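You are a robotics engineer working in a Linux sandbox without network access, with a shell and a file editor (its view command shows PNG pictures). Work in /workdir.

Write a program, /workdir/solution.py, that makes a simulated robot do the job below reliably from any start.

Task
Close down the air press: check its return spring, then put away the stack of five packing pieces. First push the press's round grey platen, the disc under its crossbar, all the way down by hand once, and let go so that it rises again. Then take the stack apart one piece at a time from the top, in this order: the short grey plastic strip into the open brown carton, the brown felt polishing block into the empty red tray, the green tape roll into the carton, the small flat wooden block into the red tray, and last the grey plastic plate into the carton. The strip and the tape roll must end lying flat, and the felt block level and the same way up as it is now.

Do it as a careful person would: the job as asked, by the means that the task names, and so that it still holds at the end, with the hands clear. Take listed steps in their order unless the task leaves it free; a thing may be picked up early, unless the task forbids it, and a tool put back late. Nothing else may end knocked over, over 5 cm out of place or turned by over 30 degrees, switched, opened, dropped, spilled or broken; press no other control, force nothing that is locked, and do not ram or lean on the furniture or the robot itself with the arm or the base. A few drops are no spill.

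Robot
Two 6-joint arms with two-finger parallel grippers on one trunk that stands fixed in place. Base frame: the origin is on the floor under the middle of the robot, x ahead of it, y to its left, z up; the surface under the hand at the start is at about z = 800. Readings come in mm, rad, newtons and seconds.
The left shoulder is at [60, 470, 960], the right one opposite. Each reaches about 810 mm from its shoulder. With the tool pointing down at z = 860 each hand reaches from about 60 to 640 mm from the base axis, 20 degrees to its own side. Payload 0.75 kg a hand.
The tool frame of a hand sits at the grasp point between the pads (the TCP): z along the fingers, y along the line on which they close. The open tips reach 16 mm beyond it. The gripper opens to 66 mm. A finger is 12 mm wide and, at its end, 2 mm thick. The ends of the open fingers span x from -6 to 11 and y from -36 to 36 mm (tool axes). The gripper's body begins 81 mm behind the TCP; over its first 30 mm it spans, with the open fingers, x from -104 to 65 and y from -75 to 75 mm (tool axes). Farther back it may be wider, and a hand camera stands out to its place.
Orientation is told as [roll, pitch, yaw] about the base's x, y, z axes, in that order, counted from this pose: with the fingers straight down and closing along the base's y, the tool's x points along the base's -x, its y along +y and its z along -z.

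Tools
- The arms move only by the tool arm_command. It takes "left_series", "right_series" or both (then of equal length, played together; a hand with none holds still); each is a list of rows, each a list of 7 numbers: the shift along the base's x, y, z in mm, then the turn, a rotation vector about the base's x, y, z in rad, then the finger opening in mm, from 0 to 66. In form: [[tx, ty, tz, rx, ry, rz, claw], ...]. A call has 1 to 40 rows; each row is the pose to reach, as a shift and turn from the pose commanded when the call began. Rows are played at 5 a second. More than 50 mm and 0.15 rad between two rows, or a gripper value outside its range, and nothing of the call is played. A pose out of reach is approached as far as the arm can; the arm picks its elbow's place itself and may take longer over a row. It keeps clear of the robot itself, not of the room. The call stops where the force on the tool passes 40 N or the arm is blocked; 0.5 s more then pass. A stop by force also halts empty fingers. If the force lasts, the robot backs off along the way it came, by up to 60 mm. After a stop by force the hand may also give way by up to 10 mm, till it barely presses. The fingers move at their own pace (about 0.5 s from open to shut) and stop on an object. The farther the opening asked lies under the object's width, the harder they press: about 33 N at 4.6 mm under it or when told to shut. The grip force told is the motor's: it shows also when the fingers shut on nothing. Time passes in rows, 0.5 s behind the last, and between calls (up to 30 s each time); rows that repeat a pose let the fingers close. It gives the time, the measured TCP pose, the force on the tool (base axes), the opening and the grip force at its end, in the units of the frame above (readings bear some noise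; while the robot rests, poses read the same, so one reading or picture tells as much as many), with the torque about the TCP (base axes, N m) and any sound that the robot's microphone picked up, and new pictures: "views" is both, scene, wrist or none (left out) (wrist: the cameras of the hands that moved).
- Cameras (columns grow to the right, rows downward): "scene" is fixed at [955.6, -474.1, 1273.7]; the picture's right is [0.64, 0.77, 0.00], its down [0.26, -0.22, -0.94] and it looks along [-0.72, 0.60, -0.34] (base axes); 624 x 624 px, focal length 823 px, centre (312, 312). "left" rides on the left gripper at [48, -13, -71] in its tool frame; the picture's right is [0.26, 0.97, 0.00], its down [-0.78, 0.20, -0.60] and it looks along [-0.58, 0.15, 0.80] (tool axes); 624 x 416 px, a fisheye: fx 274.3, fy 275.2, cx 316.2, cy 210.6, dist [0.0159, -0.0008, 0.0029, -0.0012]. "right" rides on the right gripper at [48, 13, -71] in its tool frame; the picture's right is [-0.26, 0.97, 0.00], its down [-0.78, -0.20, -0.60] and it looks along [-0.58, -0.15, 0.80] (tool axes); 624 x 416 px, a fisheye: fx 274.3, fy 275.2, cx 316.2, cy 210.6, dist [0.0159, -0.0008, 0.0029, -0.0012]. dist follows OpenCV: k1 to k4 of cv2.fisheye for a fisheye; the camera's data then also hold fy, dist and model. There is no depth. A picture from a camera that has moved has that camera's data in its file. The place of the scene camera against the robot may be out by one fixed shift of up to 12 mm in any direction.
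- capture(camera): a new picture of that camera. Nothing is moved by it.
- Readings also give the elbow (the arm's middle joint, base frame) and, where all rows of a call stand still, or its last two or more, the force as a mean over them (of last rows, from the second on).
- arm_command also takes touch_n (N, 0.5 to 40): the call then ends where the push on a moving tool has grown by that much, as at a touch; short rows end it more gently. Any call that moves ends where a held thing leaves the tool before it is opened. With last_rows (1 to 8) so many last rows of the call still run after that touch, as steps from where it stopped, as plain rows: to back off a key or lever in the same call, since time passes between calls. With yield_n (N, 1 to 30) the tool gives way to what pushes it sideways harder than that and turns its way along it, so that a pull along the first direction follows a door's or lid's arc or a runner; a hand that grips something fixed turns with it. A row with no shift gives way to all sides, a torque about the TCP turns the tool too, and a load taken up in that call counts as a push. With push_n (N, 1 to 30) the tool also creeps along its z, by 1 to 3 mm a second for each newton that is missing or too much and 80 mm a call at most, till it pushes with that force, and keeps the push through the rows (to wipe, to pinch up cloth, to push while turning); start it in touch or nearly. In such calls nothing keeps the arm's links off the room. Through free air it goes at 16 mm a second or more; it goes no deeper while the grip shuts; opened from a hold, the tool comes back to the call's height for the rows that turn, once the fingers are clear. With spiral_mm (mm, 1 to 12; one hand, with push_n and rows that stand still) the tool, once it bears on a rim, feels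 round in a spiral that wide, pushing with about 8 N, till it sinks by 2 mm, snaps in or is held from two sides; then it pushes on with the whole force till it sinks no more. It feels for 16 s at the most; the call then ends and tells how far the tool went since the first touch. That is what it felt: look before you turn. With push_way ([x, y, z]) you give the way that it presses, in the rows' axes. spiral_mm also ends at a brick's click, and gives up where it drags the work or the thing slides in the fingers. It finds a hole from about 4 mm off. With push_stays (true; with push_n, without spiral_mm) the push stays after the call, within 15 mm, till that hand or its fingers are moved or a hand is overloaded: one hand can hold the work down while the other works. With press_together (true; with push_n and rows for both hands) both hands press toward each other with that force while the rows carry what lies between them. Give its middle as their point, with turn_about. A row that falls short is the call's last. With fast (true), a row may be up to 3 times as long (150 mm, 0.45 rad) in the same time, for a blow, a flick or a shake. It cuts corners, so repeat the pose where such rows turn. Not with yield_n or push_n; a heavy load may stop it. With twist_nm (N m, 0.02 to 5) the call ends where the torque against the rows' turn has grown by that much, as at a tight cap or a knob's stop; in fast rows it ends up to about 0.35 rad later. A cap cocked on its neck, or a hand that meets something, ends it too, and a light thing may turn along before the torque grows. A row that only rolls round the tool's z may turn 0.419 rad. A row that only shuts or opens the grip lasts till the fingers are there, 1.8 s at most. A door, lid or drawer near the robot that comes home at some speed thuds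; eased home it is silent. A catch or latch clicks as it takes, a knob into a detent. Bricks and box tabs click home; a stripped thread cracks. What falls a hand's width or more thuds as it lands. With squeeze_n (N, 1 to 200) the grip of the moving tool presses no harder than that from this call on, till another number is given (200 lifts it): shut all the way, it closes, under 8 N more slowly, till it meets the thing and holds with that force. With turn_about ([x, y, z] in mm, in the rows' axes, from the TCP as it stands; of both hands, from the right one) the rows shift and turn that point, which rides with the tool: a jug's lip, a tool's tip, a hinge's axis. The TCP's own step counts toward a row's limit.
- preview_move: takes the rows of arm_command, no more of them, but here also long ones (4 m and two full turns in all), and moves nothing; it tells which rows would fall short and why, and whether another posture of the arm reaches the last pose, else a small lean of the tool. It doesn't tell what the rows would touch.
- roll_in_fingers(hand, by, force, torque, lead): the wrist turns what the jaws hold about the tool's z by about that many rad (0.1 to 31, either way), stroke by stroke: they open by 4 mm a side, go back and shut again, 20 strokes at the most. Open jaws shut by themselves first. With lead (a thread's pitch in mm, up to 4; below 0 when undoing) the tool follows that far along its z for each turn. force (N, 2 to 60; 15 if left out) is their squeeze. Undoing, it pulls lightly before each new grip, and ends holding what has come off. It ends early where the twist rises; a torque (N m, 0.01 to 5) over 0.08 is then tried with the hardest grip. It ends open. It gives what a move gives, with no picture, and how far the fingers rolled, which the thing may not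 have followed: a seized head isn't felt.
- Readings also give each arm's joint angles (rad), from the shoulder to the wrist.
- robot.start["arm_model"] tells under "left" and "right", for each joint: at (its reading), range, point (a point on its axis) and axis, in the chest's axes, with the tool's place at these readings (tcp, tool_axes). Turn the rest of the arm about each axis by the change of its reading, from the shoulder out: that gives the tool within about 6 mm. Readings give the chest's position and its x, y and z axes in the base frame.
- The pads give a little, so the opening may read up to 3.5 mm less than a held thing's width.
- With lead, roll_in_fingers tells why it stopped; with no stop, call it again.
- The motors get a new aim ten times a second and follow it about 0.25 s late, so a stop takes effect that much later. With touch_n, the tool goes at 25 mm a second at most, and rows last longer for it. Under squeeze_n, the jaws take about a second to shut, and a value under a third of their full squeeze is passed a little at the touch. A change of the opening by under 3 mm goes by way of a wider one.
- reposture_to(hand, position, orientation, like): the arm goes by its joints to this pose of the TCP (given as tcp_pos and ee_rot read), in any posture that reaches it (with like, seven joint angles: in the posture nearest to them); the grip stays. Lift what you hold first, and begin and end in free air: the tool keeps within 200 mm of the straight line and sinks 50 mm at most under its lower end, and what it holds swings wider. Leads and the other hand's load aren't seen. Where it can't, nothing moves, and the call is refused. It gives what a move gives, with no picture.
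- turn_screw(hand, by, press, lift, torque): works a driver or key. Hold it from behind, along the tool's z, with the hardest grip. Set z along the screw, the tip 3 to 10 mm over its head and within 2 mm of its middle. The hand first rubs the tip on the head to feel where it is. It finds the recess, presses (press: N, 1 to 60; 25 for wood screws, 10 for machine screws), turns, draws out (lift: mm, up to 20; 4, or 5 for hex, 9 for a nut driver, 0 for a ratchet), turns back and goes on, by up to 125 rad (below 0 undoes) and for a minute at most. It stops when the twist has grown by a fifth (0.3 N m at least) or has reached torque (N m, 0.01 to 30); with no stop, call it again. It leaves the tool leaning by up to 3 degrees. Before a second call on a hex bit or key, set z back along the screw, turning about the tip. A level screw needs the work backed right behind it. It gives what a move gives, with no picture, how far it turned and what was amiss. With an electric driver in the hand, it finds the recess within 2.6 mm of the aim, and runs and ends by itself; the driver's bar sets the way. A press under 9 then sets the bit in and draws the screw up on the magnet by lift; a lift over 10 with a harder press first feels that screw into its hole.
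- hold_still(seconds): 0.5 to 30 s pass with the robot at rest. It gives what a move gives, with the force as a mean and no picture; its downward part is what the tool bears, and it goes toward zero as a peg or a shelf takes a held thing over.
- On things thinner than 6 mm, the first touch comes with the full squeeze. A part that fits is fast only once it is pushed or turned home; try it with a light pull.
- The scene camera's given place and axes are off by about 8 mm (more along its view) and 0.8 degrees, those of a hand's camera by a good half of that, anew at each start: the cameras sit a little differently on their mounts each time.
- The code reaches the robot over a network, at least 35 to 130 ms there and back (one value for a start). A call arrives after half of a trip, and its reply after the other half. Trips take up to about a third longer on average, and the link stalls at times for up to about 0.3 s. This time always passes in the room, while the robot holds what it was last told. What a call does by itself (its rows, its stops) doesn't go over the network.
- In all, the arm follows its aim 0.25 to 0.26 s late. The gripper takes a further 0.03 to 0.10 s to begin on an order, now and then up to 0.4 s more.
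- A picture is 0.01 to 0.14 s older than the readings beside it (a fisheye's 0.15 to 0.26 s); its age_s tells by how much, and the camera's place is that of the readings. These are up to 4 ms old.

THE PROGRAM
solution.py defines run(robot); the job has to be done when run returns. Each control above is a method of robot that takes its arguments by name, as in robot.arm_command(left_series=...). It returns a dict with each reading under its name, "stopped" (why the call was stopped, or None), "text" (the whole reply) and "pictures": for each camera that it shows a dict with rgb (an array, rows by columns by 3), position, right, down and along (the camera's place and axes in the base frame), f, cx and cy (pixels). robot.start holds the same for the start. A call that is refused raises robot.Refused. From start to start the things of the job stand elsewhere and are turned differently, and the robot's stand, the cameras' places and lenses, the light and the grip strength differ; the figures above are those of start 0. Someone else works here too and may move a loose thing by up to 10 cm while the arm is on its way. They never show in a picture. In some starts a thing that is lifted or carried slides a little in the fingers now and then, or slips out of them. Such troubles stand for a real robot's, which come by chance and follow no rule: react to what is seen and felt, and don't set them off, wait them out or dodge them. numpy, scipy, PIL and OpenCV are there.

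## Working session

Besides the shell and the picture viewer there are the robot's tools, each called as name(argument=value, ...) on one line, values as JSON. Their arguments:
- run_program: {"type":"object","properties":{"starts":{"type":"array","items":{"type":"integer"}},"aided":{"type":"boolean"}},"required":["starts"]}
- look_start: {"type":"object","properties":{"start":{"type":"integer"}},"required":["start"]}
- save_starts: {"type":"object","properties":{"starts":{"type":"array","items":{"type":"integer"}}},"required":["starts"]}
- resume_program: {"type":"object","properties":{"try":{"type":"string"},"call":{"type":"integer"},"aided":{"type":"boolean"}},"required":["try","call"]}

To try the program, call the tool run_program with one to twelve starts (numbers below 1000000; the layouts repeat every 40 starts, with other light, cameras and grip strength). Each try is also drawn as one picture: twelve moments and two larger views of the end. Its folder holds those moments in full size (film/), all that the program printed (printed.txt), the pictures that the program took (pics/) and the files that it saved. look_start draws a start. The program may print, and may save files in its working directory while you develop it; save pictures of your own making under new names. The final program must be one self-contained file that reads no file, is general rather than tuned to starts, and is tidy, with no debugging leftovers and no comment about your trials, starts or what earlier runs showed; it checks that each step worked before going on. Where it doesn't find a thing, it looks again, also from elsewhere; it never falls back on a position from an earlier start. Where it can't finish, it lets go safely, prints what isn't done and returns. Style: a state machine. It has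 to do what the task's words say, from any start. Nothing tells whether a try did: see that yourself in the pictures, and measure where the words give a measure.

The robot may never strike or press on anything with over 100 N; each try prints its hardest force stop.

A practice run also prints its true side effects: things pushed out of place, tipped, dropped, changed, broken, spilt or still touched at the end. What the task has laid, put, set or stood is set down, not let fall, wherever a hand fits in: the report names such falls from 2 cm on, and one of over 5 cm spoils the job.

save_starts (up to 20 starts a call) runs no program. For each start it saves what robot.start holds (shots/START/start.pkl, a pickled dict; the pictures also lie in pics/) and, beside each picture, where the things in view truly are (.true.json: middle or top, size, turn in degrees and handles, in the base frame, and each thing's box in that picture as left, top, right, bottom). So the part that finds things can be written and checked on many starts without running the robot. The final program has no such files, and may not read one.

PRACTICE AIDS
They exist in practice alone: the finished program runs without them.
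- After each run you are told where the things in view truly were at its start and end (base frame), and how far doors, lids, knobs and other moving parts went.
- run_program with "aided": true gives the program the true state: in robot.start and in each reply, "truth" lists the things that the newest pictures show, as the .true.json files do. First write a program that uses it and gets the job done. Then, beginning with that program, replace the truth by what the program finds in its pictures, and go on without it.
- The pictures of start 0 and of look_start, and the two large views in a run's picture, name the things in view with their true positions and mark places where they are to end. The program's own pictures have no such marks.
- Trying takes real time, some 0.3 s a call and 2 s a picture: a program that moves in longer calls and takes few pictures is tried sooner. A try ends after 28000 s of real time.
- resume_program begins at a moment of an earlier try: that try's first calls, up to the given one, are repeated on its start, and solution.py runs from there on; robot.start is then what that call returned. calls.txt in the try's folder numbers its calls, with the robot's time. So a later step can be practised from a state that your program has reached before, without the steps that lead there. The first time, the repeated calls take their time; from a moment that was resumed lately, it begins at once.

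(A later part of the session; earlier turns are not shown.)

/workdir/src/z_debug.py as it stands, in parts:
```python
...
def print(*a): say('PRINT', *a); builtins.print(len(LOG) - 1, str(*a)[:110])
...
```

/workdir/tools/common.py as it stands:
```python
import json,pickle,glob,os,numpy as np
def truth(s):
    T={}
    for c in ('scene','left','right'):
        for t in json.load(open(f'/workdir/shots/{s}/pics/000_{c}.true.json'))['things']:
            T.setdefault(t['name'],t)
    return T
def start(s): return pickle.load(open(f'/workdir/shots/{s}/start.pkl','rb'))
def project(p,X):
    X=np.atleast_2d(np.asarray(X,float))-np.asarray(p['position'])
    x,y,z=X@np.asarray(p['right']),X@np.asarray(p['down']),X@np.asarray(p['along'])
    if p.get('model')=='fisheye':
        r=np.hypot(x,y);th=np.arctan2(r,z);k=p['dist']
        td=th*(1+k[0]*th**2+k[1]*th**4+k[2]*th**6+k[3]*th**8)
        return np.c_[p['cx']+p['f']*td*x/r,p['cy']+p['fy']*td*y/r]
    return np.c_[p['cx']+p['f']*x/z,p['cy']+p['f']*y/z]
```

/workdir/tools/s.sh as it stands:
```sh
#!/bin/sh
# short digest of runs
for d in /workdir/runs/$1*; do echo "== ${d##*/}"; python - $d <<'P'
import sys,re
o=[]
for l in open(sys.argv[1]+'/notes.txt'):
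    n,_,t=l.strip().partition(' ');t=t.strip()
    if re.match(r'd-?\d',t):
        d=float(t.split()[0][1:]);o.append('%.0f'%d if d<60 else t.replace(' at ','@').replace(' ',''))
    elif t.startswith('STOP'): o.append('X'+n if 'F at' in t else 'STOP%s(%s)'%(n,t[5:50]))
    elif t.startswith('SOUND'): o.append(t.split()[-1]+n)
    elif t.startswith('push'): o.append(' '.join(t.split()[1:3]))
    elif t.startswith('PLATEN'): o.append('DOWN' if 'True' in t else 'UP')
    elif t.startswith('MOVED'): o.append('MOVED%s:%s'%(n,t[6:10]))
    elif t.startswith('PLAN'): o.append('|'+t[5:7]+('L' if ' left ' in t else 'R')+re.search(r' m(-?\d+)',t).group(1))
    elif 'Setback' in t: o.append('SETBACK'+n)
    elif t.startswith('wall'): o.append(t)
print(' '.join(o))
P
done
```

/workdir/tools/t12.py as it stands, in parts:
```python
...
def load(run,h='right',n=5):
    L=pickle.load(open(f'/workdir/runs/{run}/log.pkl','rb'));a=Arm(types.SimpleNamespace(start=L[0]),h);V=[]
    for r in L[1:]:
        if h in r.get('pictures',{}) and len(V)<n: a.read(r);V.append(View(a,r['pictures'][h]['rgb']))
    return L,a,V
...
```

run_program(starts=[160,164,169,179,162,203,161,177,180,184,186,187])

```text
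start 160: the program ran to its end; ended at 191 s after 75 calls; force stops 3, the hardest at 42 N; side effects: none; picture: runs/053_start160/film.png
truly, at the start (base frame, mm): press platen middle [651.0, -43.0, 946.0], slid to -0.0 (shut 0.0, open 70.0); short grey plastic strip middle [360.0, -30.0, 882.0], turned -90.0 degrees; coaster carton middle [411.0, 162.0, 822.0], turned 75.0 degrees; felt polishing block middle [360.0, -30.0, 858.0], turned -90.0 degrees; red parts tray middle [310.0, -171.0, 816.0], turned -10.0 degrees; insulating tape middle [360.0, -30.0, 832.0], turned -90.0 degrees; wooden packing piece middle [360.0, -30.0, 819.0], turned -90.0 degrees; grey plastic plate middle [360.0, -30.0, 807.0], turned -90.0 degrees; clamp pad middle [527.0, -134.0, 830.0], slid to -0.0 (shut 0.0, open 30.0); pine blank middle [572.0, 247.0, 834.0], turned -88.0 degrees; pine blank middle [571.0, 247.0, 822.0], turned -88.0 degrees; pine blank middle [572.0, 247.0, 810.0], turned -90.0 degrees; fittings drawer middle [356.0, 43.0, 675.0], slid to 0.0 (shut 0.0, open 340.0)
truly, at the end (base frame, mm): press platen middle [651.0, -43.0, 946.0], slid to -0.0 (shut 0.0, open 70.0); short grey plastic strip middle [360.0, -30.0, 882.0], turned -90.0 degrees; coaster carton middle [411.0, 162.0, 822.0], turned 75.0 degrees; felt polishing block middle [360.0, -30.0, 858.0], turned -90.0 degrees; red parts tray middle [310.0, -171.0, 816.0], turned -10.0 degrees; insulating tape middle [360.0, -30.0, 832.0], turned -90.0 degrees; wooden packing piece middle [360.0, -30.0, 819.0], turned -90.0 degrees; grey plastic plate middle [360.0, -30.0, 807.0], turned -90.0 degrees; mill door middle [474.0, -773.0, 1110.0], turned to 0.0 degrees (shut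 0.0, open 110.0); clear acrylic offcut middle [444.0, -404.0, 755.0], turned -108.0 degrees; long grey plastic bar middle [520.0, -481.0, 809.0], turned -90.0 degrees
truly, parts that move: press platen slides from 0 (shut) to 70 (open) mm: -0 at the start, -0 to 70 on the way, -0 at the end; clamp pad slides from 0 (shut) to 30 (open) mm: -0 at the start, -0 to -0 on the way, -0 at the end; fittings drawer slides from 0 (shut) to 340 (open) mm: 0 at the start, 0 to 0 on the way, 0 at the end; transfer pusher slides from 0 (shut) to 122 (open) mm: -0 at the start, -0 to -0 on the way, -0 at the end; mill door turns from 0 (shut) to 110 (open) degrees: 0 at the start, 0 to 0 on the way, 0 at the end
43 Setback in 'reach': stopped in row 2 (left hand): the arm was blocked; the commanded pose is now the measured 
47 Setback in 'recover': the hand falls short of its aim
51 Setback in 'recover': the hand falls short of its aim
55 Setback in 'recover': the hand falls short of its aim
59 Setback in 'recover': the hand falls short of its aim
63 Setback in 'recover': the hand falls short of its aim
67 Setback in 'recover': the hand falls short of its aim
71 Setback in 'recover': the hand falls short of its aim
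75 Setback in 'recover': the hand falls short of its aim
75 Not done: the strip is not laid in the carton; the felt block is not laid in the red tray; the tape roll is no

start 164: the program ran to its end; ended at 386 s after 151 calls; force stops 0; side effects: none; picture: runs/053_start164/film.png
truly, at the start (base frame, mm): press platen middle [651.0, -193.0, 946.0], slid to -0.0 (shut 0.0, open 70.0); short grey plastic strip middle [360.0, -180.0, 882.0], turned -90.0 degrees; coaster carton middle [370.0, 14.0, 822.0], turned -82.0 degrees; felt polishing block middle [360.0, -180.0, 858.0], turned -90.0 degrees; red parts tray middle [302.0, -361.0, 816.0], turned -154.0 degrees; insulating tape middle [360.0, -180.0, 832.0], turned -90.0 degrees; wooden packing piece middle [360.0, -180.0, 819.0], turned -90.0 degrees; grey plastic plate middle [360.0, -180.0, 807.0], turned -90.0 degrees; clamp pad middle [527.0, -284.0, 830.0], slid to -0.0 (shut 0.0, open 30.0); grooved pine coaster middle [555.0, 505.0, 806.0], turned -82.0 degrees; cork pad middle [565.0, 365.0, 811.0], turned -90.0 degrees
truly, at the end (base frame, mm): press platen middle [651.0, -193.0, 946.0], slid to -0.0 (shut 0.0, open 70.0); short grey plastic strip middle [389.0, 10.0, 812.0], turned 66.0 degrees; coaster carton middle [370.0, 14.0, 822.0], turned -82.0 degrees; felt polishing block middle [285.0, -383.0, 820.0], turned 153.0 degrees; red parts tray middle [302.0, -361.0, 816.0], turned -154.0 degrees; insulating tape middle [349.0, 31.0, 813.0], turned -135.0 degrees; wooden packing piece middle [322.0, -335.0, 808.0], turned -25.0 degrees; grey plastic plate middle [366.0, 20.0, 830.0], turned -172.0 degrees; clear acrylic offcut middle [444.0, -554.0,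 755.0], turned -108.0 degrees; clamp pad middle [527.0, -284.0, 830.0], slid to -0.0 (shut 0.0, open 30.0); cork pad middle [565.0, 365.0, 811.0], turned -90.0 degrees; long grey plastic bar middle [520.0, -631.0, 809.0], turned -90.0 degrees; cork pad middle [566.0, 366.0, 805.0], turned -88.0 degrees; green cork tray middle [565.0, 365.0, 809.0], turned -90.0 degrees
truly, parts that move: press platen slides from 0 (shut) to 70 (open) mm: -0 at the start, -0 to 70 on the way, -0 at the end; clamp pad slides from 0 (shut) to 30 (open) mm: -0 at the start, -0 to -0 on the way, -0 at the end; tools drawer slides from 0 (shut) to 340 (open) mm: 0 at the start, 0 to 0 on the way, 0 at the end; fittings drawer slides from 0 (shut) to 340 (open) mm: 0 at the start, 0 to 0 on the way, 0 at the end; transfer pusher slides from 0 (shut) to 122 (open) mm: -0 at the start, -0 to -0 on the way, -0 at the end
151 The job is done.

start 169: the program ran to its end; ended at 391 s after 143 calls; force stops 0; side effects: none; picture: runs/053_start169/film.png
truly, at the start (base frame, mm): press platen middle [651.0, -143.0, 946.0], slid to -0.0 (shut 0.0, open 70.0); short grey plastic strip middle [360.0, -130.0, 882.0], turned -90.0 degrees; coaster carton middle [349.0, 16.0, 822.0], turned -85.0 degrees; felt polishing block middle [360.0, -130.0, 858.0], turned -90.0 degrees; red parts tray middle [328.0, -265.0, 816.0], turned -174.0 degrees; insulating tape middle [360.0, -130.0, 832.0], turned -90.0 degrees; wooden packing piece middle [360.0, -130.0, 819.0], turned -90.0 degrees; grey plastic plate middle [360.0, -130.0, 807.0], turned -90.0 degrees; pine blank middle [572.0, 147.0, 834.0], turned -88.0 degrees; clamp pad middle [527.0, -234.0, 830.0],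 slid to -0.0 (shut 0.0, open 30.0); pine blank middle [571.0, 147.0, 822.0], turned -88.0 degrees; pine blank middle [572.0, 147.0, 810.0], turned -90.0 degrees; blue parts box middle [570.0, 205.0, 822.0], turned -90.0 degrees; pine blank middle [569.0, 262.0, 834.0], turned -89.0 degrees; fittings drawer middle [356.0, -57.0, 675.0], slid to 0.0 (shut 0.0, open 340.0)
truly, at the end (base frame, mm): press platen middle [651.0, -143.0, 946.0], slid to -0.0 (shut 0.0, open 70.0); short grey plastic strip middle [339.0, 0.0, 812.0], turned 144.0 degrees; coaster carton middle [349.0, 16.0, 822.0], turned -85.0 degrees; felt polishing block middle [300.0, -253.0, 820.0], turned 56.0 degrees; red parts tray middle [328.0, -265.0, 816.0], turned -174.0 degrees; insulating tape middle [368.0, 37.0, 813.0], turned 46.0 degrees; wooden packing piece middle [357.0, -273.0, 808.0], turned 57.0 degrees; grey plastic plate middle [356.0, 21.0, 830.0], turned -86.0 degrees; clear acrylic offcut middle [444.0, -504.0, 755.0], turned -108.0 degrees; long grey plastic bar middle [520.0, -581.0, 809.0], turned -90.0 degrees; cork pad middle [565.0, 415.0, 811.0], turned -90.0 degrees; green cork tray middle [565.0, 415.0, 809.0], turned -90.0 degrees; cork scrap middle [627.0, -489.0, 879.0], turned -90.0 degrees; clamp pad middle [527.0, -234.0, 830.0], slid to -0.0 (shut 0.0, open 30.0)
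truly, parts that move: press platen slides from 0 (shut) to 70 (open) mm: -0 at the start, -0 to 70 on the way, -0 at the end; clamp pad slides from 0 (shut) to 30 (open) mm: -0 at the start, -0 to -0 on the way, -0 at the end; fittings drawer slides from 0 (shut) to 340 (open) mm: 0 at the start, 0 to 0 on the way, 0 at the end; tools drawer slides from 0 (shut) to 340 (open) mm: 0 at the start, 0 to 0 on the way, 0 at the end; transfer pusher slides from 0 (shut) to 122 (open) mm: -0 at the start, -0 to -0 on the way, -0 at the end
143 The job is done.

start 179: the program ran to its end; ended at 407 s after 165 calls; force stops 10, the hardest at 41 N; side effects: none; picture: runs/053_start179/film.png
truly, at the start (base frame, mm): press platen middle [751.0, -193.0, 946.0], slid to -0.0 (shut 0.0, open 70.0); short grey plastic strip middle [460.0, -180.0, 882.0], turned -90.0 degrees; coaster carton middle [496.0, -3.0, 822.0], turned -35.0 degrees; felt polishing block middle [460.0, -180.0, 858.0], turned -90.0 degrees; red parts tray middle [377.0, -316.0, 816.0], turned -168.0 degrees; insulating tape middle [460.0, -180.0, 832.0], turned -90.0 degrees; wooden packing piece middle [460.0, -180.0, 819.0], turned -90.0 degrees; grey plastic plate middle [460.0, -180.0, 807.0], turned -90.0 degrees
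truly, at the end (base frame, mm): press platen middle [751.0, -193.0, 946.0], slid to -0.0 (shut 0.0, open 70.0); short grey plastic strip middle [510.0, -17.0, 812.0], turned -151.0 degrees; coaster carton middle [491.0, -2.0, 822.0], turned -35.0 degrees; felt polishing block middle [401.0, -299.0, 820.0], turned 143.0 degrees; red parts tray middle [379.0, -318.0, 816.0], turned -168.0 degrees; insulating tape middle [491.0, 24.0, 813.0], turned -10.0 degrees; wooden packing piece middle [355.0, -337.0, 808.0], turned 142.0 degrees; grey plastic plate middle [490.0, 4.0, 830.0], turned 55.0 degrees
truly, parts that move: press platen slides from 0 (shut) to 70 (open) mm: -0 at the start, -0 to 64.6 on the way, -0 at the end; fittings drawer slides from 0 (shut) to 340 (open) mm: 0 at the start, 0 to 0 on the way, 0 at the end; clamp pad slides from 0 (shut) to 30 (open) mm: -0 at the start, -0 to -0 on the way, -0 at the end; tools drawer slides from 0 (shut) to 340 (open) mm: 0 at the start, 0 to 0 on the way, 0 at the end; transfer pusher slides from 0 (shut) to 122 (open) mm: -0 at the start, -0 to -0 on the way, -0 at the end; black vacuum lever turns from -25 (shut) to 25 (open) degrees: -25 at the start, -25 to -25 on the way, -25 at the end; packing drawer slides from 0 (shut) to 340 (open) mm: 0 at the start, 0 to 0 on the way, 0 at the end
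110 Setback in 'reach': stopped in row 6 (right hand): the force on the tool passed its limit at 40 N (the reading
115 Setback in 'reach': stopped in row 5 (right hand): the force on the tool passed its limit at 40 N (the reading
165 The job is done.

start 162: the program ran to its end; ended at 375 s after 152 calls; force stops 0; side effects: none; picture: runs/053_start162/film.png
truly, at the start (base frame, mm): press platen middle [701.0, -143.0, 946.0], slid to -0.0 (shut 0.0, open 70.0); short grey plastic strip middle [410.0, -130.0, 882.0], turned -90.0 degrees; coaster carton middle [448.0, 25.0, 822.0], turned -31.0 degrees; felt polishing block middle [410.0, -130.0, 858.0], turned -90.0 degrees; red parts tray middle [387.0, -280.0, 816.0], turned 0.0 degrees; insulating tape middle [410.0, -130.0, 832.0], turned -90.0 degrees; wooden packing piece middle [410.0, -130.0, 819.0], turned -90.0 degrees; grey plastic plate middle [410.0, -130.0, 807.0], turned -90.0 degrees; clamp pad middle [577.0, -234.0, 830.0], slid to -0.0 (shut 0.0, open 30.0); cork pad middle [615.0, 415.0, 811.0], turned -90.0 degrees; cork pad middle [616.0, 413.0, 808.0], turned -93.0 degrees; grooved pine coaster middle [605.0, 555.0, 806.0], turned -82.0 degrees; cork pad middle [615.0, 416.0, 805.0], turned -88.0 degrees; green cork tray middle [615.0, 415.0, 809.0], turned -90.0 degrees; pine blank middle [619.0, 262.0, 834.0], turned -89.0 degrees; grooved pine coaster middle [600.0, 690.0, 806.0], turned -96.0 degrees
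truly, at the end (base frame, mm): press platen middle [701.0, -143.0, 946.0], slid to -0.0 (shut 0.0, open 70.0); short grey plastic strip middle [458.0, 10.0, 812.0], turned -146.0 degrees; coaster carton middle [444.0, 26.0, 822.0], turned -31.0 degrees; felt polishing block middle [416.0, -290.0, 820.0], turned 48.0 degrees; red parts tray middle [390.0, -276.0, 816.0], turned 0.0 degrees; insulating tape middle [439.0, 51.0, 813.0], turned 35.0 degrees; wooden packing piece middle [363.0, -265.0, 808.0], turned -130.0 degrees; grey plastic plate middle [442.0, 32.0, 830.0], turned 59.0 degrees; clear acrylic offcut middle [494.0, -504.0, 755.0], turned -108.0 degrees
truly, parts that move: press platen slides from 0 (shut) to 70 (open) mm: -0 at the start, -0 to 70 on the way, -0 at the end; clamp pad slides from 0 (shut) to 30 (open) mm: -0 at the start, -0 to -0 on the way, -0 at the end; fittings drawer slides from 0 (shut) to 340 (open) mm: 0 at the start, 0 to 0 on the way, 0 at the end; transfer pusher slides from 0 (shut) to 122 (open) mm: -0 at the start, -0 to -0 on the way, -0 at the end; black vacuum lever turns from -25 (shut) to 25 (open) degrees: -25 at the start, -25 to -25 on the way, -25 at the end; packing drawer slides from 0 (shut) to 340 (open) mm: 0 at the start, 0 to 0 on the way, 0 at the end
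152 The job is done.

start 203: the program ran to its end; ended at 448 s after 171 calls; force stops 3, the hardest at 40 N; side effects: none; picture: runs/053_start203/film.png
truly, at the start (base frame, mm): press platen middle [701.0, -93.0, 946.0], slid to -0.0 (shut 0.0, open 70.0); short grey plastic strip middle [410.0, -80.0, 882.0], turned -90.0 degrees; coaster carton middle [466.0, 76.0, 822.0], turned -171.0 degrees; felt polishing block middle [410.0, -80.0, 858.0], turned -90.0 degrees; red parts tray middle [349.0, -269.0, 816.0], turned 163.0 degrees; insulating tape middle [410.0, -80.0, 832.0], turned -90.0 degrees; wooden packing piece middle [410.0, -80.0, 819.0], turned -90.0 degrees; grey plastic plate middle [410.0, -80.0, 807.0], turned -90.0 degrees; clamp pad middle [577.0, -184.0, 830.0], slid to -0.0 (shut 0.0, open 30.0); pine blank middle [622.0, 197.0, 834.0], turned -88.0 degrees
truly, at the end (base frame, mm): press platen middle [701.0, -93.0, 946.0], slid to -0.0 (shut 0.0, open 70.0); short grey plastic strip middle [477.0, 54.0, 812.0], turned -7.0 degrees; coaster carton middle [466.0, 76.0, 822.0], turned -171.0 degrees; felt polishing block middle [378.0, -263.0, 820.0], turned -64.0 degrees; red parts tray middle [349.0, -269.0, 816.0], turned 163.0 degrees; insulating tape middle [481.0, 99.0, 813.0], turned 16.0 degrees; wooden packing piece middle [320.0, -277.0, 808.0], turned -64.0 degrees; grey plastic plate middle [476.0, 77.0, 830.0], turned -81.0 degrees; clear acrylic offcut middle [494.0, -454.0, 755.0], turned -108.0 degrees; long grey plastic bar middle [570.0, -531.0, 809.0], turned -90.0 degrees
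truly, parts that move: press platen slides from 0 (shut) to 70 (open) mm: -0 at the start, -0 to 60.2 on the way, -0 at the end; clamp pad slides from 0 (shut) to 30 (open) mm: -0 at the start, -0 to -0 on the way, -0 at the end; fittings drawer slides from 0 (shut) to 340 (open) mm: 0 at the start, 0 to 0 on the way, 0 at the end; transfer pusher slides from 0 (shut) to 122 (open) mm: -0 at the start, -0 to -0 on the way, -0 at the end; black vacuum lever turns from -25 (shut) to 25 (open) degrees: -25 at the start, -25 to -25 on the way, -25 at the end; packing drawer slides from 0 (shut) to 340 (open) mm: 0 at the start, 0 to 0 on the way, 0 at the end; yellow clamp lever turns from -25 (shut) to 25 (open) degrees: -25 at the start, -25 to -25 on the way, -25 at the end
35 Setback in 'push_platen': the finger is not on the platen
171 The job is done.

start 161: the program ran to its end; ended at 430 s after 171 calls; force stops 6, the hardest at 50 N; side effects: none; picture: runs/053_start161/film.png
truly, at the start (base frame, mm): press platen middle [651.0, -93.0, 946.0], slid to -0.0 (shut 0.0, open 70.0); short grey plastic strip middle [360.0, -80.0, 882.0], turned -90.0 degrees; coaster carton middle [348.0, 107.0, 822.0], turned -8.0 degrees; felt polishing block middle [360.0, -80.0, 858.0], turned -90.0 degrees; red parts tray middle [295.0, -250.0, 816.0], turned -178.0 degrees; insulating tape middle [360.0, -80.0, 832.0], turned -90.0 degrees; wooden packing piece middle [360.0, -80.0, 819.0], turned -90.0 degrees; grey plastic plate middle [360.0, -80.0, 807.0], turned -90.0 degrees; clamp pad middle [527.0, -184.0, 830.0], slid to -0.0 (shut 0.0, open 30.0); pine blank middle [572.0, 197.0, 834.0], turned -88.0 degrees; pine blank middle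 [571.0, 197.0, 822.0], turned -88.0 degrees; pine blank middle [572.0, 197.0, 810.0], turned -90.0 degrees; fittings drawer middle [356.0, -7.0, 675.0], slid to 0.0 (shut 0.0, open 340.0)
truly, at the end (base frame, mm): press platen middle [651.0, -93.0, 946.0], slid to -0.0 (shut 0.0, open 70.0); short grey plastic strip middle [370.0, 99.0, 812.0], turned -123.0 degrees; coaster carton middle [348.0, 105.0, 822.0], turned -8.0 degrees; felt polishing block middle [322.0, -240.0, 820.0], turned 128.0 degrees; red parts tray middle [298.0, -254.0, 816.0], turned -179.0 degrees; insulating tape middle [332.0, 127.0, 813.0], turned 77.0 degrees; wooden packing piece middle [269.0, -265.0, 808.0], turned -52.0 degrees; grey plastic plate middle [347.0, 115.0, 830.0], turned -7.0 degrees; clear acrylic offcut middle [444.0, -454.0, 755.0], turned -108.0 degrees; long grey plastic bar middle [520.0, -531.0, 809.0], turned -90.0 degrees; cork pad middle [565.0, 465.0, 811.0], turned -90.0 degrees; cork pad middle [566.0, 463.0, 808.0], turned -93.0 degrees; mill door middle [474.0, -823.0, 1110.0], turned to 0.0 degrees (shut 0.0, open 110.0); green cork tray middle [565.0, 465.0, 809.0], turned -90.0 degrees; pine blank middle [569.0, 312.0, 834.0], turned -89.0 degrees; cork scrap middle [627.0, -439.0, 879.0], turned -90.0 degrees
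truly, parts that move: press platen slides from 0 (shut) to 70 (open) mm: -0 at the start, -0 to 70 on the way, -0 at the end; clamp pad slides from 0 (shut) to 30 (open) mm: -0 at the start, -0 to -0 on the way, -0 at the end; fittings drawer slides from 0 (shut) to 340 (open) mm: 0 at the start, 0 to 0 on the way, 0 at the end; transfer pusher slides from 0 (shut) to 122 (open) mm: -0 at the start, -0 to -0 on the way, -0 at the end; mill door turns from 0 (shut) to 110 (open) degrees: 0 at the start, 0 to 0 on the way, 0 at the end
171 The job is done.

start 177: the program ran to its end; ended at 415 s after 155 calls; force stops 1, the hardest at 40 N; side effects: none; picture: runs/053_start177/film.png
truly, at the start (base frame, mm): press platen middle [651.0, -93.0, 946.0], slid to -0.0 (shut 0.0, open 70.0); short grey plastic strip middle [360.0, -80.0, 882.0], turned -90.0 degrees; coaster carton middle [366.0, 98.0, 822.0], turned 55.0 degrees; felt polishing block middle [360.0, -80.0, 858.0], turned -90.0 degrees; red parts tray middle [316.0, -274.0, 816.0], turned 178.0 degrees; insulating tape middle [360.0, -80.0, 832.0], turned -90.0 degrees; wooden packing piece middle [360.0, -80.0, 819.0], turned -90.0 degrees; grey plastic plate middle [360.0, -80.0, 807.0], turned -90.0 degrees; clamp pad middle [527.0, -184.0, 830.0], slid to -0.0 (shut 0.0, open 30.0); pine blank middle [572.0, 197.0, 834.0], turned -88.0 degrees; pine blank middle [571.0, 197.0, 822.0], turned -88.0 degrees; pine blank middle [572.0, 197.0, 810.0], turned -90.0 degrees; grooved pine coaster middle [669.0, -214.0, 864.0], turned -90.0 degrees; black suction head middle [653.0, -345.0, 885.0], turned -90.0 degrees; blue parts box middle [570.0, 255.0, 822.0], turned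 -90.0 degrees; fittings drawer middle [356.0, -7.0, 675.0], slid to 0.0 (shut 0.0, open 340.0)
truly, at the end (base frame, mm): press platen middle [651.0, -93.0, 946.0], slid to -0.0 (shut 0.0, open 70.0); short grey plastic strip middle [345.0, 106.0, 812.0], turned -107.0 degrees; coaster carton middle [366.0, 98.0, 822.0], turned 55.0 degrees; felt polishing block middle [343.0, -262.0, 820.0], turned 128.0 degrees; red parts tray middle [316.0, -274.0, 816.0], turned 178.0 degrees; insulating tape middle [394.0, 103.0, 813.0], turned -11.0 degrees; wooden packing piece middle [289.0, -287.0, 808.0], turned 128.0 degrees; grey plastic plate middle [371.0, 104.0, 830.0], turned -26.0 degrees; clear acrylic offcut middle [444.0, -454.0, 755.0], turned -108.0 degrees; long grey plastic bar middle [520.0, -531.0, 809.0], turned -90.0 degrees; cork pad middle [565.0, 465.0, 811.0], turned -90.0 degrees; cork pad middle [566.0, 463.0, 808.0], turned -93.0 degrees; green cork tray middle [565.0, 465.0, 809.0], turned -90.0 degrees; mill door middle [474.0, -823.0, 1110.0], turned to 0.0 degrees (shut 0.0, open 110.0); pine blank middle [569.0, 312.0, 834.0], turned -89.0 degrees; cork scrap middle [627.0, -439.0, 879.0], turned -90.0 degrees
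truly, parts that move: press platen slides from 0 (shut) to 70 (open) mm: -0 at the start, -0 to 70 on the way, -0 at the end; clamp pad slides from 0 (shut) to 30 (open) mm: -0 at the start, -0 to -0 on the way, -0 at the end; fittings drawer slides from 0 (shut) to 340 (open) mm: 0 at the start, 0 to 0 on the way, 0 at the end; transfer pusher slides from 0 (shut) to 122 (open) mm: -0 at the start, -0 to -0 on the way, -0 at the end; mill door turns from 0 (shut) to 110 (open) degrees: 0 at the start, 0 to 0 on the way, 0 at the end
155 The job is done.

start 180: the program ran to its end; ended at 373 s after 140 calls; force stops 1, the hardest at 40 N; side effects: none; picture: runs/053_start180/film.png
truly, at the start (base frame, mm): press platen middle [651.0, -93.0, 946.0], slid to -0.0 (shut 0.0, open 70.0); short grey plastic strip middle [360.0, -80.0, 882.0], turned -90.0 degrees; coaster carton middle [420.0, 44.0, 822.0], turned -80.0 degrees; felt polishing block middle [360.0, -80.0, 858.0], turned -90.0 degrees; red parts tray middle [320.0, -218.0, 816.0], turned -86.0 degrees; insulating tape middle [360.0, -80.0, 832.0], turned -90.0 degrees; wooden packing piece middle [360.0, -80.0, 819.0], turned -90.0 degrees; grey plastic plate middle [360.0, -80.0, 807.0], turned -90.0 degrees; clamp pad middle [527.0, -184.0, 830.0], slid to -0.0 (shut 0.0, open 30.0); pine blank middle [572.0, 197.0, 834.0], turned -88.0 degrees; pine blank middle [571.0, 197.0, 822.0], turned -88.0 degrees; black suction head middle [653.0, -345.0, 885.0], turned -90.0 degrees; grooved pine coaster middle [669.0, -214.0, 864.0], turned -90.0 degrees; pine blank middle [572.0, 197.0, 810.0], turned -90.0 degrees; fittings drawer middle [356.0, -7.0, 675.0], slid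 to 0.0 (shut 0.0, open 340.0)
truly, at the end (base frame, mm): press platen middle [651.0, -93.0, 946.0], slid to -0.0 (shut 0.0, open 70.0); short grey plastic strip middle [442.0, 43.0, 812.0], turned -106.0 degrees; coaster carton middle [420.0, 44.0, 822.0], turned -80.0 degrees; felt polishing block middle [338.0, -241.0, 820.0], turned 46.0 degrees; red parts tray middle [323.0, -214.0, 816.0], turned -86.0 degrees; insulating tape middle [399.0, 60.0, 813.0], turned 114.0 degrees; wooden packing piece middle [304.0, -192.0, 808.0], turned 46.0 degrees; grey plastic plate middle [418.0, 54.0, 830.0], turned 21.0 degrees; clear acrylic offcut middle [444.0, -454.0, 755.0], turned -108.0 degrees; long grey plastic bar middle [520.0, -531.0, 809.0], turned -90.0 degrees; green cork tray middle [565.0, 465.0, 809.0], turned -90.0 degrees; mill door middle [474.0, -823.0, 1110.0], turned to 0.0 degrees (shut 0.0, open 110.0); pine blank middle [569.0, 312.0, 834.0], turned -89.0 degrees; cork scrap middle [627.0, -439.0, 879.0], turned -90.0 degrees
truly, parts that move: press platen slides from 0 (shut) to 70 (open) mm: -0 at the start, -0 to 61.3 on the way, -0 at the end; clamp pad slides from 0 (shut) to 30 (open) mm: -0 at the start, -0 to -0 on the way, -0 at the end; fittings drawer slides from 0 (shut) to 340 (open) mm: 0 at the start, 0 to 0 on the way, 0 at the end; transfer pusher slides from 0 (shut) to 122 (open) mm: -0 at the start, -0 to -0 on the way, -0 at the end; mill door turns from 0 (shut) to 110 (open) degrees: 0 at the start, 0 to 0 on the way, 0 at the end
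140 The job is done.

start 184: the program ran to its end; ended at 410 s after 150 calls; force stops 0; side effects: none; picture: runs/053_start184/film.png
truly, at the start (base frame, mm): press platen middle [651.0, -93.0, 946.0], slid to -0.0 (shut 0.0, open 70.0); short grey plastic strip middle [360.0, -80.0, 882.0], turned -90.0 degrees; coaster carton middle [403.0, 120.0, 822.0], turned -97.0 degrees; felt polishing block middle [360.0, -80.0, 858.0], turned -90.0 degrees; red parts tray middle [313.0, -274.0, 816.0], turned 169.0 degrees; insulating tape middle [360.0, -80.0, 832.0], turned -90.0 degrees; wooden packing piece middle [360.0, -80.0, 819.0], turned -90.0 degrees; grey plastic plate middle [360.0, -80.0, 807.0], turned -90.0 degrees; clamp pad middle [527.0, -184.0, 830.0], slid to -0.0 (shut 0.0, open 30.0); black suction head middle [653.0, -345.0, 885.0], turned -90.0 degrees; grooved pine coaster middle [669.0, -214.0, 864.0], turned -90.0 degrees; transfer pusher middle [681.0, -319.0, 873.0], slid to -0.0 (shut 0.0, open 122.0); pine blank middle [572.0, 197.0, 834.0], turned -88.0 degrees; clear acrylic offcut middle [444.0, -454.0, 755.0], turned -108.0 degrees; pine blank middle [571.0, 197.0, 822.0], turned -88.0 degrees; pine blank middle [572.0, 197.0, 810.0], turned -90.0 degrees
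truly, at the end (base frame, mm): press platen middle [651.0, -93.0, 946.0], slid to -0.0 (shut 0.0, open 70.0); short grey plastic strip middle [404.0, 95.0, 812.0], turned -23.0 degrees; coaster carton middle [403.0, 120.0, 822.0], turned -97.0 degrees; felt polishing block middle [292.0, -256.0, 820.0], turned -141.0 degrees; red parts tray middle [314.0, -273.0, 816.0], turned 169.0 degrees; insulating tape middle [424.0, 138.0, 813.0], turned 37.0 degrees; wooden packing piece middle [337.0, -295.0, 808.0], turned 39.0 degrees; grey plastic plate middle [423.0, 118.0, 830.0], turned -98.0 degrees; clear acrylic offcut middle [444.0, -454.0, 755.0], turned -108.0 degrees; long grey plastic bar middle [520.0, -531.0, 809.0], turned -90.0 degrees; mill door middle [474.0, -823.0, 1110.0], turned to 0.0 degrees (shut 0.0, open 110.0); pine blank middle [569.0, 312.0, 834.0], turned -89.0 degrees; cork scrap middle [627.0, -439.0, 879.0], turned -90.0 degrees; pine blank middle [570.0, 314.0, 822.0], turned -90.0 degrees
truly, parts that move: press platen slides from 0 (shut) to 70 (open) mm: -0 at the start, -0 to 69.9 on the way, -0 at the end; clamp pad slides from 0 (shut) to 30 (open) mm: -0 at the start, -0 to -0 on the way, -0 at the end; transfer pusher slides from 0 (shut) to 122 (open) mm: -0 at the start, -0 to -0 on the way, -0 at the end; fittings drawer slides from 0 (shut) to 340 (open) mm: 0 at the start, 0 to 0 on the way, 0 at the end; mill door turns from 0 (shut) to 110 (open) degrees: 0 at the start, 0 to 0 on the way, 0 at the end
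150 The job is done.

start 186: the program ran to its end; ended at 403 s after 151 calls; force stops 1, the hardest at 40 N; side effects: none; picture: runs/053_start186/film.png
truly, at the start (base frame, mm): press platen middle [651.0, -93.0, 946.0], slid to -0.0 (shut 0.0, open 70.0); short grey plastic strip middle [360.0, -80.0, 882.0], turned -90.0 degrees; coaster carton middle [394.0, 143.0, 822.0], turned 20.0 degrees; felt polishing block middle [360.0, -80.0, 858.0], turned -90.0 degrees; red parts tray middle [317.0, -242.0, 816.0], turned -174.0 degrees; insulating tape middle [360.0, -80.0, 832.0], turned -90.0 degrees; wooden packing piece middle [360.0, -80.0, 819.0], turned -90.0 degrees; grey plastic plate middle [360.0, -80.0, 807.0], turned -90.0 degrees; clamp pad middle [527.0, -184.0, 830.0], slid to -0.0 (shut 0.0, open 30.0); pine blank middle [572.0, 197.0, 834.0], turned -88.0 degrees; pine blank middle [571.0, 197.0, 822.0], turned -88.0 degrees; pine blank middle [572.0, 197.0, 810.0], turned -90.0 degrees; fittings drawer middle [356.0, -7.0, 675.0], slid to 0.0 (shut 0.0, open 340.0)
truly, at the end (base frame, mm): press platen middle [651.0, -93.0, 946.0], slid to -0.0 (shut 0.0, open 70.0); short grey plastic strip middle [386.0, 163.0, 812.0], turned 35.0 degrees; coaster carton middle [394.0, 143.0, 822.0], turned 20.0 degrees; felt polishing block middle [294.0, -259.0, 820.0], turned -43.0 degrees; red parts tray middle [317.0, -242.0, 816.0], turned -174.0 degrees; insulating tape middle [421.0, 132.0, 813.0], turned -55.0 degrees; wooden packing piece middle [342.0, -225.0, 808.0], turned 137.0 degrees; grey plastic plate middle [407.0, 143.0, 830.0], turned -70.0 degrees; clear acrylic offcut middle [444.0, -454.0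, 755.0], turned -108.0 degrees; long grey plastic bar middle [520.0, -531.0, 809.0], turned -90.0 degrees; cork scrap middle [607.0, -438.0, 879.0], turned -90.0 degrees; mill door middle [474.0, -823.0, 1110.0], turned to 0.0 degrees (shut 0.0, open 110.0); pine blank middle [569.0, 312.0, 834.0], turned -89.0 degrees; cork scrap middle [627.0, -439.0, 879.0], turned -90.0 degrees; pine blank middle [570.0, 314.0, 822.0], turned -91.0 degrees
truly, parts that move: press platen slides from 0 (shut) to 70 (open) mm: -0 at the start, -0 to 64 on the way, -0 at the end; clamp pad slides from 0 (shut) to 30 (open) mm: -0 at the start, -0 to -0 on the way, -0 at the end; fittings drawer slides from 0 (shut) to 340 (open) mm: 0 at the start, 0 to 0 on the way, 0 at the end; transfer pusher slides from 0 (shut) to 122 (open) mm: -0 at the start, -0 to -0 on the way, -0 at the end; mill door turns from 0 (shut) to 110 (open) degrees: 0 at the start, 0 to 0 on the way, 0 at the end; black vacuum lever turns from -25 (shut) to 25 (open) degrees: -25 at the start, -25 to -25 on the way, -25 at the end
151 The job is done.

start 187: the program ran to its end; ended at 409 s after 156 calls; force stops 0; side effects: none; picture: runs/053_start187/film.png
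truly, at the start (base frame, mm): press platen middle [651.0, -93.0, 946.0], slid to -0.0 (shut 0.0, open 70.0); short grey plastic strip middle [360.0, -80.0, 882.0], turned -90.0 degrees; coaster carton middle [356.0, 141.0, 822.0], turned 130.0 degrees; felt polishing block middle [360.0, -80.0, 858.0], turned -90.0 degrees; red parts tray middle [341.0, -261.0, 816.0], turned -54.0 degrees; insulating tape middle [360.0, -80.0, 832.0], turned -90.0 degrees; wooden packing piece middle [360.0, -80.0, 819.0], turned -90.0 degrees; grey plastic plate middle [360.0, -80.0, 807.0], turned -90.0 degrees; clamp pad middle [527.0, -184.0, 830.0], slid to -0.0 (shut 0.0, open 30.0); pine blank middle [572.0, 197.0, 834.0], turned -88.0 degrees; pine blank middle [571.0, 197.0, 822.0], turned -88.0 degrees; pine blank middle [572.0, 197.0, 810.0], turned -90.0 degrees; blue parts box middle [570.0, 255.0, 822.0], turned -90.0 degrees; fittings drawer middle [356.0, -7.0, 675.0], slid to 0.0 (shut 0.0, open 340.0)
truly, at the end (base frame, mm): press platen middle [651.0, -93.0, 946.0], slid to -0.0 (shut 0.0, open 70.0); short grey plastic strip middle [340.0, 153.0, 812.0], turned -154.0 degrees; coaster carton middle [356.0, 141.0, 822.0], turned 130.0 degrees; felt polishing block middle [366.0, -274.0, 820.0], turned -108.0 degrees; red parts tray middle [341.0, -261.0, 816.0], turned -54.0 degrees; insulating tape middle [353.0, 110.0, 813.0], turned -116.0 degrees; wooden packing piece middle [314.0, -246.0, 808.0], turned -108.0 degrees; grey plastic plate middle [347.0, 132.0, 830.0], turned -66.0 degrees; clear acrylic offcut middle [444.0, -454.0, 755.0], turned -108.0 degrees; long grey plastic bar middle [520.0, -531.0, 809.0], turned -90.0 degrees; cork scrap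 middle [607.0, -438.0, 879.0], turned -90.0 degrees; mill door middle [474.0, -823.0, 1110.0], turned to 0.0 degrees (shut 0.0, open 110.0); pine blank middle [569.0, 312.0, 834.0], turned -89.0 degrees; cork scrap middle [627.0, -439.0, 879.0], turned -90.0 degrees; pine blank middle [570.0, 314.0, 822.0], turned -91.0 degrees
truly, parts that move: press platen slides from 0 (shut) to 70 (open) mm: -0 at the start, -0 to 70 on the way, -0 at the end; clamp pad slides from 0 (shut) to 30 (open) mm: -0 at the start, -0 to -0 on the way, -0 at the end; fittings drawer slides from 0 (shut) to 340 (open) mm: 0 at the start, 0 to 0 on the way, 0 at the end; transfer pusher slides from 0 (shut) to 122 (open) mm: -0 at the start, -0 to -0 on the way, -0 at the end; mill door turns from 0 (shut) to 110 (open) degrees: 0 at the start, 0 to 0 on the way, 0 at the end
156 The job is done.
```

```bash
cd /workdir; sh tools/s.sh 053
```

```text
== 053_start160
left 7.9 -6 40 X31 30 X33 25 thud35 d69.6@6,26F-3,29 X36 -7 -31 UP |stL4 STOP43(stopped in row 2 (left hand): the arm was blo) SETBACK43 STOP45(reach 15) STOP46(reach 12) STOP47(reach 3) SETBACK47 STOP49(reach 14) STOP50(reach 8) STOP51(reach 3) SETBACK51 STOP53(reach 14) STOP54(reach 3) STOP55(reach 3) SETBACK55 STOP57(reach 14) STOP58(reach 3) STOP59(reach 3) SETBACK59 STOP61(reach 14) STOP62(reach 3) STOP63(reach 3) SETBACK63 STOP65(reach 14) STOP66(reach 3) STOP67(reach 3) SETBACK67 STOP69(reach 14) STOP70(reach 8) STOP71(reach 4) SETBACK71 STOP73(reach 14) STOP74(reach 5) STOP75(reach 3) SETBACK75 wall robot 295 all 408 cpu 45
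== 053_start161
left 3.7 -6 39 X30 30 X32 18 56 X35 43 STOP37(reach 8) STOP38(reach 3) STOP39(reach 4) X40 X41 37 thud43 d68.8@2,30F-1,31 X44 -9 -32 UP |stR3 |feR8 |taL5 |woR9 |plL4 wall robot 767 all 894 cpu 59
== 053_start162
right 2.9 -3 35 36 thud35 d68.3@-9,24F1,29 -12 -42 UP |stR4 |feR8 |taR1 |woR8 |plR5 wall robot 710 all 783 cpu 54
== 053_start164
right 9.3 -4 36 35 thud35 d68.3@-2,20F18,31 -10 -43 UP |stR4 |feR8 |taR5 |woR9 |plR6 wall robot 679 all 802 cpu 56
== 053_start169
right 6.4 -3 41 40 thud33 d68.1@2,22F-6,28 -13 -44 UP |stR4 |feR8 |taR5 |woR9 |plR6 wall robot 705 all 831 cpu 59
== 053_start177
right 3.3 -3 41 42 X32 32 thud34 d68.6@-10,24F2,29 -15 -47 UP |stR3 |feR8 |taL5 |woR9 |plL5 wall robot 761 all 888 cpu 57
== 053_start179
right 0.8 -2 40 39 X32 31 X34 thud34 -13 -42 UP |stR4 |feR8 |taR0 |woR9 X108 X109 X110 SETBACK110 |woR9 X113 X114 X115 SETBACK115 |woR9 X118 X119 |plR5 wall robot 717 all 824 cpu 52
== 053_start180
right 3.9 -0 35 34 X32 thud32 -10 -44 UP |stR4 |feR8 |taR4 |woR9 |plL6 wall robot 667 all 785 cpu 60
== 053_start184
right 3.6 -2 29 28 thud32 d68.3@-12,24F-15,27 -11 -42 UP |stL3 |feR8 |taL4 |woR9 |plL5 wall robot 717 all 833 cpu 58
== 053_start186
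right 3.5 -2 38 38 X32 thud32 -12 -47 UP |stL3 MOVED53:stri |feR8 |taL4 |woR9 |plL4 wall robot 743 all 870 cpu 57
== 053_start187
right 3.9 -0 35 35 thud37 d70.7@-12,23F3,29 -12 -45 UP |stL3 |feR8 |taL2 |woR9 |plL4 wall robot 765 all 886 cpu 57
== 053_start203
right -0.9 -2 44 X33 38 X35 SETBACK35 right -1.0 -2 34 33 X45 thud45 -12 -43 UP |stL2 |feR8 |taL2 |woR9 |plL4 wall robot 749 all 882 cpu 72
```

```bash
cd /workdir; for s in 179 203 180 186; do echo == $s; awk '/ push /{f=1} f{print} /PLATEN/{exit}' runs/053_start$s/notes.txt | cut -c1-150; done; echo; awk '/ push /{f=1} f{print}' runs/053_start160/notes.txt | head -40 | cut -c1-170
```

```text
== 179
28 push right 0.8 [ -1.   -4.6  27.  -23.1  15.   23.   37.4]
29  d-2.3 at -6,25 F-8,16
30  d40.2 at -10,30 F-24,25
31  d39.3 at -6,30 F3,24
32 STOP stopped in row 3 (right hand): F at 40 N  7
33  d30.9 at -4,29 F23,18
34 STOP stopped in row 8 (right hand): F at 41 N  8
34 SOUND heard: thud
35  d-13.4 at -3,26 F19,-9
36  d-41.7 at -3,36 F-6,-7
37 PLATEN down False
== 203
30 push right -0.9 [ -1.    0.5  27.9 -27.6  17.7  26.9  30.6]
31  d-2.4 at 1,28 F28,11
32  d43.5 at -8,30 F19,23
33 STOP stopped in row 3 (right hand): F at 40 N  7
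34  d37.7 at -2,32 F5,24
35 STOP stopped in row 5 (right hand): F at 40 N  8
35 PRINT Setback in 'push_platen': the finger is not on the platen
36 survey red t[ 342.1 -275.7  816. ] y-17 t0; carto[463.5  70.7 822.5] y99 t0; strip[405.5 -85.8 882. ] y-90 t0; press[ 695.3 -102.1  800. ] y-0 t0 t
38  look pr:731/788
40  look pr:672/727
41 push right -1.0 [ -1.    0.3  27.9 -27.8  19.3  26.4  28.9]
42  d-2.4 at 1,29 F-17,16
43  d33.8 at -5,28 F27,27
44  d33.3 at -1,30 F5,20
45 STOP stopped in row 8 (right hand): F at 40 N  8
45 SOUND heard: thud
46  d-12.1 at 2,32 F1,-8
47  d-43.3 at 2,38 F14,-8
48 PLATEN down False
== 180
28 push right 3.9 [ -1.  -10.5  23.1 -34.1  25.2  13.7  53.3]
29  d-0.4 at -11,24 F-8,15
30  d35.4 at -12,23 F-11,22
31  d34.3 at -13,24 F9,21
32 STOP stopped in row 8 (right hand): F at 40 N  8
32 SOUND heard: thud
33  d-9.7 at -7,22 F11,-9
34  d-43.6 at -8,33 F36,-10
35 PLATEN down False
== 186
28 push right 3.5 [ -1.   -9.1  23.4 -33.3  20.7  10.8  49.3]
29  d-1.7 at -10,22 F8,16
30  d37.8 at -11,23 F7,23
31  d38.5 at -11,23 F-13,23
32 STOP stopped in row 8 (right hand): F at 40 N  8
32 SOUND heard: thud
33  d-12.1 at -5,24 F-5,-7
34  d-46.7 at -6,32 F32,-8
35 PLATEN down False

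28 push left 7.9 [ -1.    7.1  22.8  24.3  40.7 -27.2  76.7]
29  d-6.0 at 6,24 F22,13
30  d39.8 at 5,25 F-2,25
31 STOP stopped in row 4 (left hand): F at 42 N  8
32  d30.2 at 6,24 F-2,24
33 STOP stopped in row 3 (left hand): F at 40 N  8
34  d24.6 at 5,23 F7,23
35 SOUND heard: thud
35  d69.6 at 6,26 F-3,29
36 STOP stopped in row 4 (left hand): F at 40 N  14
37  d-7.2 at 7,22 F-0,-5
38  d-31.0 at 7,31 F-1,-7
39 PLATEN down False
40 PLAN strip left w18 m4.5 [369.4 -23.6 893. ] y90 t17
43 STOP stopped in row 2 (left hand): the arm was blocked; the commanded pose is now the measured one 2
43 PRINT Setback in 'reach': stopped in row 2 (left hand): the arm was blocked; the commanded pose is now the measured one
45 STOP reach 15
46 STOP reach 12
47 STOP reach 3
47 PRINT Setback in 'recover': the hand falls short of its aim
49 STOP reach 14
50 STOP reach 8
51 STOP reach 3
51 PRINT Setback in 'recover': the hand falls short of its aim
53 STOP reach 14
54 STOP reach 3
55 STOP reach 3
55 PRINT Setback in 'recover': the hand falls short of its aim
57 STOP reach 14
58 STOP reach 3
59 STOP reach 3
59 PRINT Setback in 'recover': the hand falls short of its aim
61 STOP reach 14
62 STOP reach 3
63 STOP reach 3
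63 PRINT Setback in 'recover': the hand falls short of its aim
65 STOP reach 14
66 STOP reach 3
67 STOP reach 3
67 PRINT Setback in 'recover': the hand falls short of its aim
```

```bash
cd /workdir; cat tools/dev.py | head -60; cat tools/rep.py | head -40; python - <<'E'
import pickle
for s,c in ((180,32),(186,32),(179,34),(203,45)):
    L=pickle.load(open(f'runs/053_start{s}/log.pkl','rb'))
    print(s,L[c]['text'][:900] if s==180 else L[c]['stopped'])
    for k in (c-3,c-2,c-1,c): print(k,L[k]['right_tcp_pos'],L[k]['right_ft_force'],L[k]['time'])
E
```

```text
import sys,glob,pickle,time,types; sys.path.insert(0,'/workdir/tools')
from common import truth,start
exec(compile(''.join(open(f).read() for f in sorted(glob.glob('/workdir/src/[a-y]_*.py'))),'sol','exec'))
np.set_printoptions(precision=1,suppress=True,linewidth=200)
NAMES={'strip':'short grey plastic strip','felt block':'felt polishing block','tape roll':'insulating tape','wooden block':'wooden packing piece','plate':'grey plastic plate','carton':'coaster carton','tray':'red parts tray','press':'press platen'}
def truepose(t):
    if 'yaw' not in t: return frame(t['centre'][:2]+[800])
    return frame(t['centre'][:2]+[np.mean(t['foot_top_z'])],about(Z,np.radians(t['yaw'])))
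def overlay(world,view,rgb,things=None,k=2,gamma=.8):
    im=cv2.resize((255*(rgb/255.)**gamma).astype('u1'),None,fx=k,fy=k,interpolation=cv2.INTER_CUBIC)
    for t in things or list(view.cover):
        if t.pose is None: continue
        for so in t.looks:
            for u in (view.outline(t,so,(world.to_camera(view,t.holder)@t.pose)[None])[2]+.5)*k-.5: cv2.circle(im,(int(u[0]*16),int(u[1]*16)),14,(0,255,255),-1,cv2.LINE_AA,4)
    return im
def sheet(tiles,cols,path='/workdir/tmp/a.png'):
    tiles=list(tiles)+[tiles[0]*0]*(-len(tiles)%cols)
    cv2.imwrite(path,np.vstack([np.hstack(tiles[i:i+cols]) for i in range(0,len(tiles),cols)])[...,::-1])
exec(open('/workdir/tools/dev.py').read())
class Run:
    def __init__(s,run):
        d=glob.glob(f'/workdir/runs/{run}')[0];s.L=pickle.load(open(d+'/log.pkl','rb'));s.S=pickle.load(open(d+'/snap.pkl','rb'))
        s.pics=[i for i,r in enumerate(s.L) if i and r.get('pictures')]
    def fresh(s): return Job(types.SimpleNamespace(start=s.L[0]))
    def view(s,job,i):
        h,=s.L[i]['pictures'];a=next(a for a in job.arms if a.name==h);a.read(s.L[i]);return View(a,s.L[i]['pictures'][h]['rgb'])
    def at(s,i,key='pre'):
        job=s.fresh();w=job.world;n=s.S[i,key];w.cov=n['cov'].copy()
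        for a,e,c,l in zip(w.arms,n['errors'],n['cast'],n['last']): a.errors=e.copy();a.lens.cast=c;a.last_look=l;a.read(s.L[i]);a.calibrated=True
        for t,p,h in zip(w.things,n['poses'],n['holders']): t.pose=p;t.holder=next((a for a in w.arms if a.name==h),None)
        job.steps=job.steps[5-n['steps']:];v=s.view(job,i);job.arm=v.arm
        w.find_cover(v,[t for t in w.known() if t.holder in (None,v.arm)]);return job,w,v
def brief(P): return 'None' if P is None else '%s y%.0f t%.0f' % (P[:3, 3], np.degrees(np.arctan2(P[1, 0], P[0, 0])), np.degrees(np.arccos(min(P[2, 2], 1))))
if __name__=='__main__':
    R=Run(sys.argv[1]);T=[]
    for i in sys.argv[2:]:
        key='pre' if i.endswith('p') else 'post';i=int(i.rstrip('p'))
        job,w,v=R.at(i,key if (i,key) in R.S else 'pre');T.append(overlay(w,v,v.rgb,k=1 if len(sys.argv)>3 else 2))
    sheet(T,min(2,len(T)))
180 time: 130.1
left_tcp_pos: [254.2, 453.6, 1105.0]
left_ee_rot: [0.017, -0.019, -0.071]
left_ft_force: [1.4, -1.1, 1.4]
left_ft_torque: [0.08, 0.03, 0.06]
left_grip_width: 66.0
left_finger_force: 0.0
left_joint angles: [0.105, -0.541, 0.0, 1.922, -0.019, 1.744, 0.03]
left_elbow: [-43.0, 481.1, 1248.2]
right_tcp_pos: [607.0, -47.6, 898.8]
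right_ee_rot: [-0.245, -0.705, 0.501]
right_ft_force: [-7.3, -3.8, 5.5]
right_ft_torque: [-0.5, 0.07, -0.35]
right_grip_width: 66.0
right_finger_force: 0.1
right_joint angles: [0.775, 0.967, 0.0, 0.721, -0.541, 0.899, 0.585]
right_elbow: [261.1, -274.1, 1081.0]
right joints allow a turn about the tool's z of: [2.443, -3.665]
chest position: [-0.7, -0.2, 959.9]
chest axes: [[1.0, 0.0, 0.0004], [0.0, 1.0, 0.0001], [-0.0004, -0.0001, 1.0]]
heard: thud
stops so far: 1, the hardest at 40 N
stopped in row 8 (right hand): the force on the tool passed its limit at
29 [607.6, -43.9, 948.5] [-6.2, -7.4, 13.8] 123.6
30 [606.2, -48.1, 925.8] [-10.5, -10.2, 20.0] 125.8
31 [606.3, -45.2, 912.7] [3.1, 6.8, 21.9] 127.8
32 [607.0, -47.6, 898.8] [-7.3, -3.8, 5.5] 130.1
186 stopped in row 8 (right hand): the force on the tool passed its limit at 40 N (the readings are from after the stop); the commanded pose is now the measured one
29 [610.6, -46.0, 947.5] [4.2, 3.8, 17.3] 123.2
30 [608.8, -50.2, 918.7] [6.0, -1.8, 23.5] 125.4
31 [609.3, -46.4, 908.1] [-9.5, -11.6, 21.7] 127.4
32 [609.4, -48.9, 893.3] [-11.0, -9.4, 4.4] 130.0
179 stopped in row 8 (right hand): the force on the tool passed its limit at 41 N (the readings are from after the stop); the commanded pose is now the measured one
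31 [713.2, -137.9, 909.9] [-0.2, 2.7, 23.8] 125.8
32 [713.5, -139.0, 914.0] [-6.9, -5.0, 3.5] 126.8
33 [714.9, -138.1, 916.6] [17.0, 13.9, 19.8] 128.2
34 [710.7, -146.5, 899.4] [-4.4, -1.1, 5.7] 130.8
203 stopped in row 8 (right hand): the force on the tool passed its limit at 40 N (the readings are from after the stop); the commanded pose is now the measured one
42 [662.1, -39.7, 948.2] [-12.3, -14.4, 14.5] 163.4
43 [655.2, -47.0, 930.1] [15.0, 15.7, 31.1] 165.6
44 [659.0, -40.7, 912.2] [2.2, 3.6, 20.4] 167.8
45 [655.3, -46.9, 903.8] [5.7, 5.1, 5.9] 170.2
```

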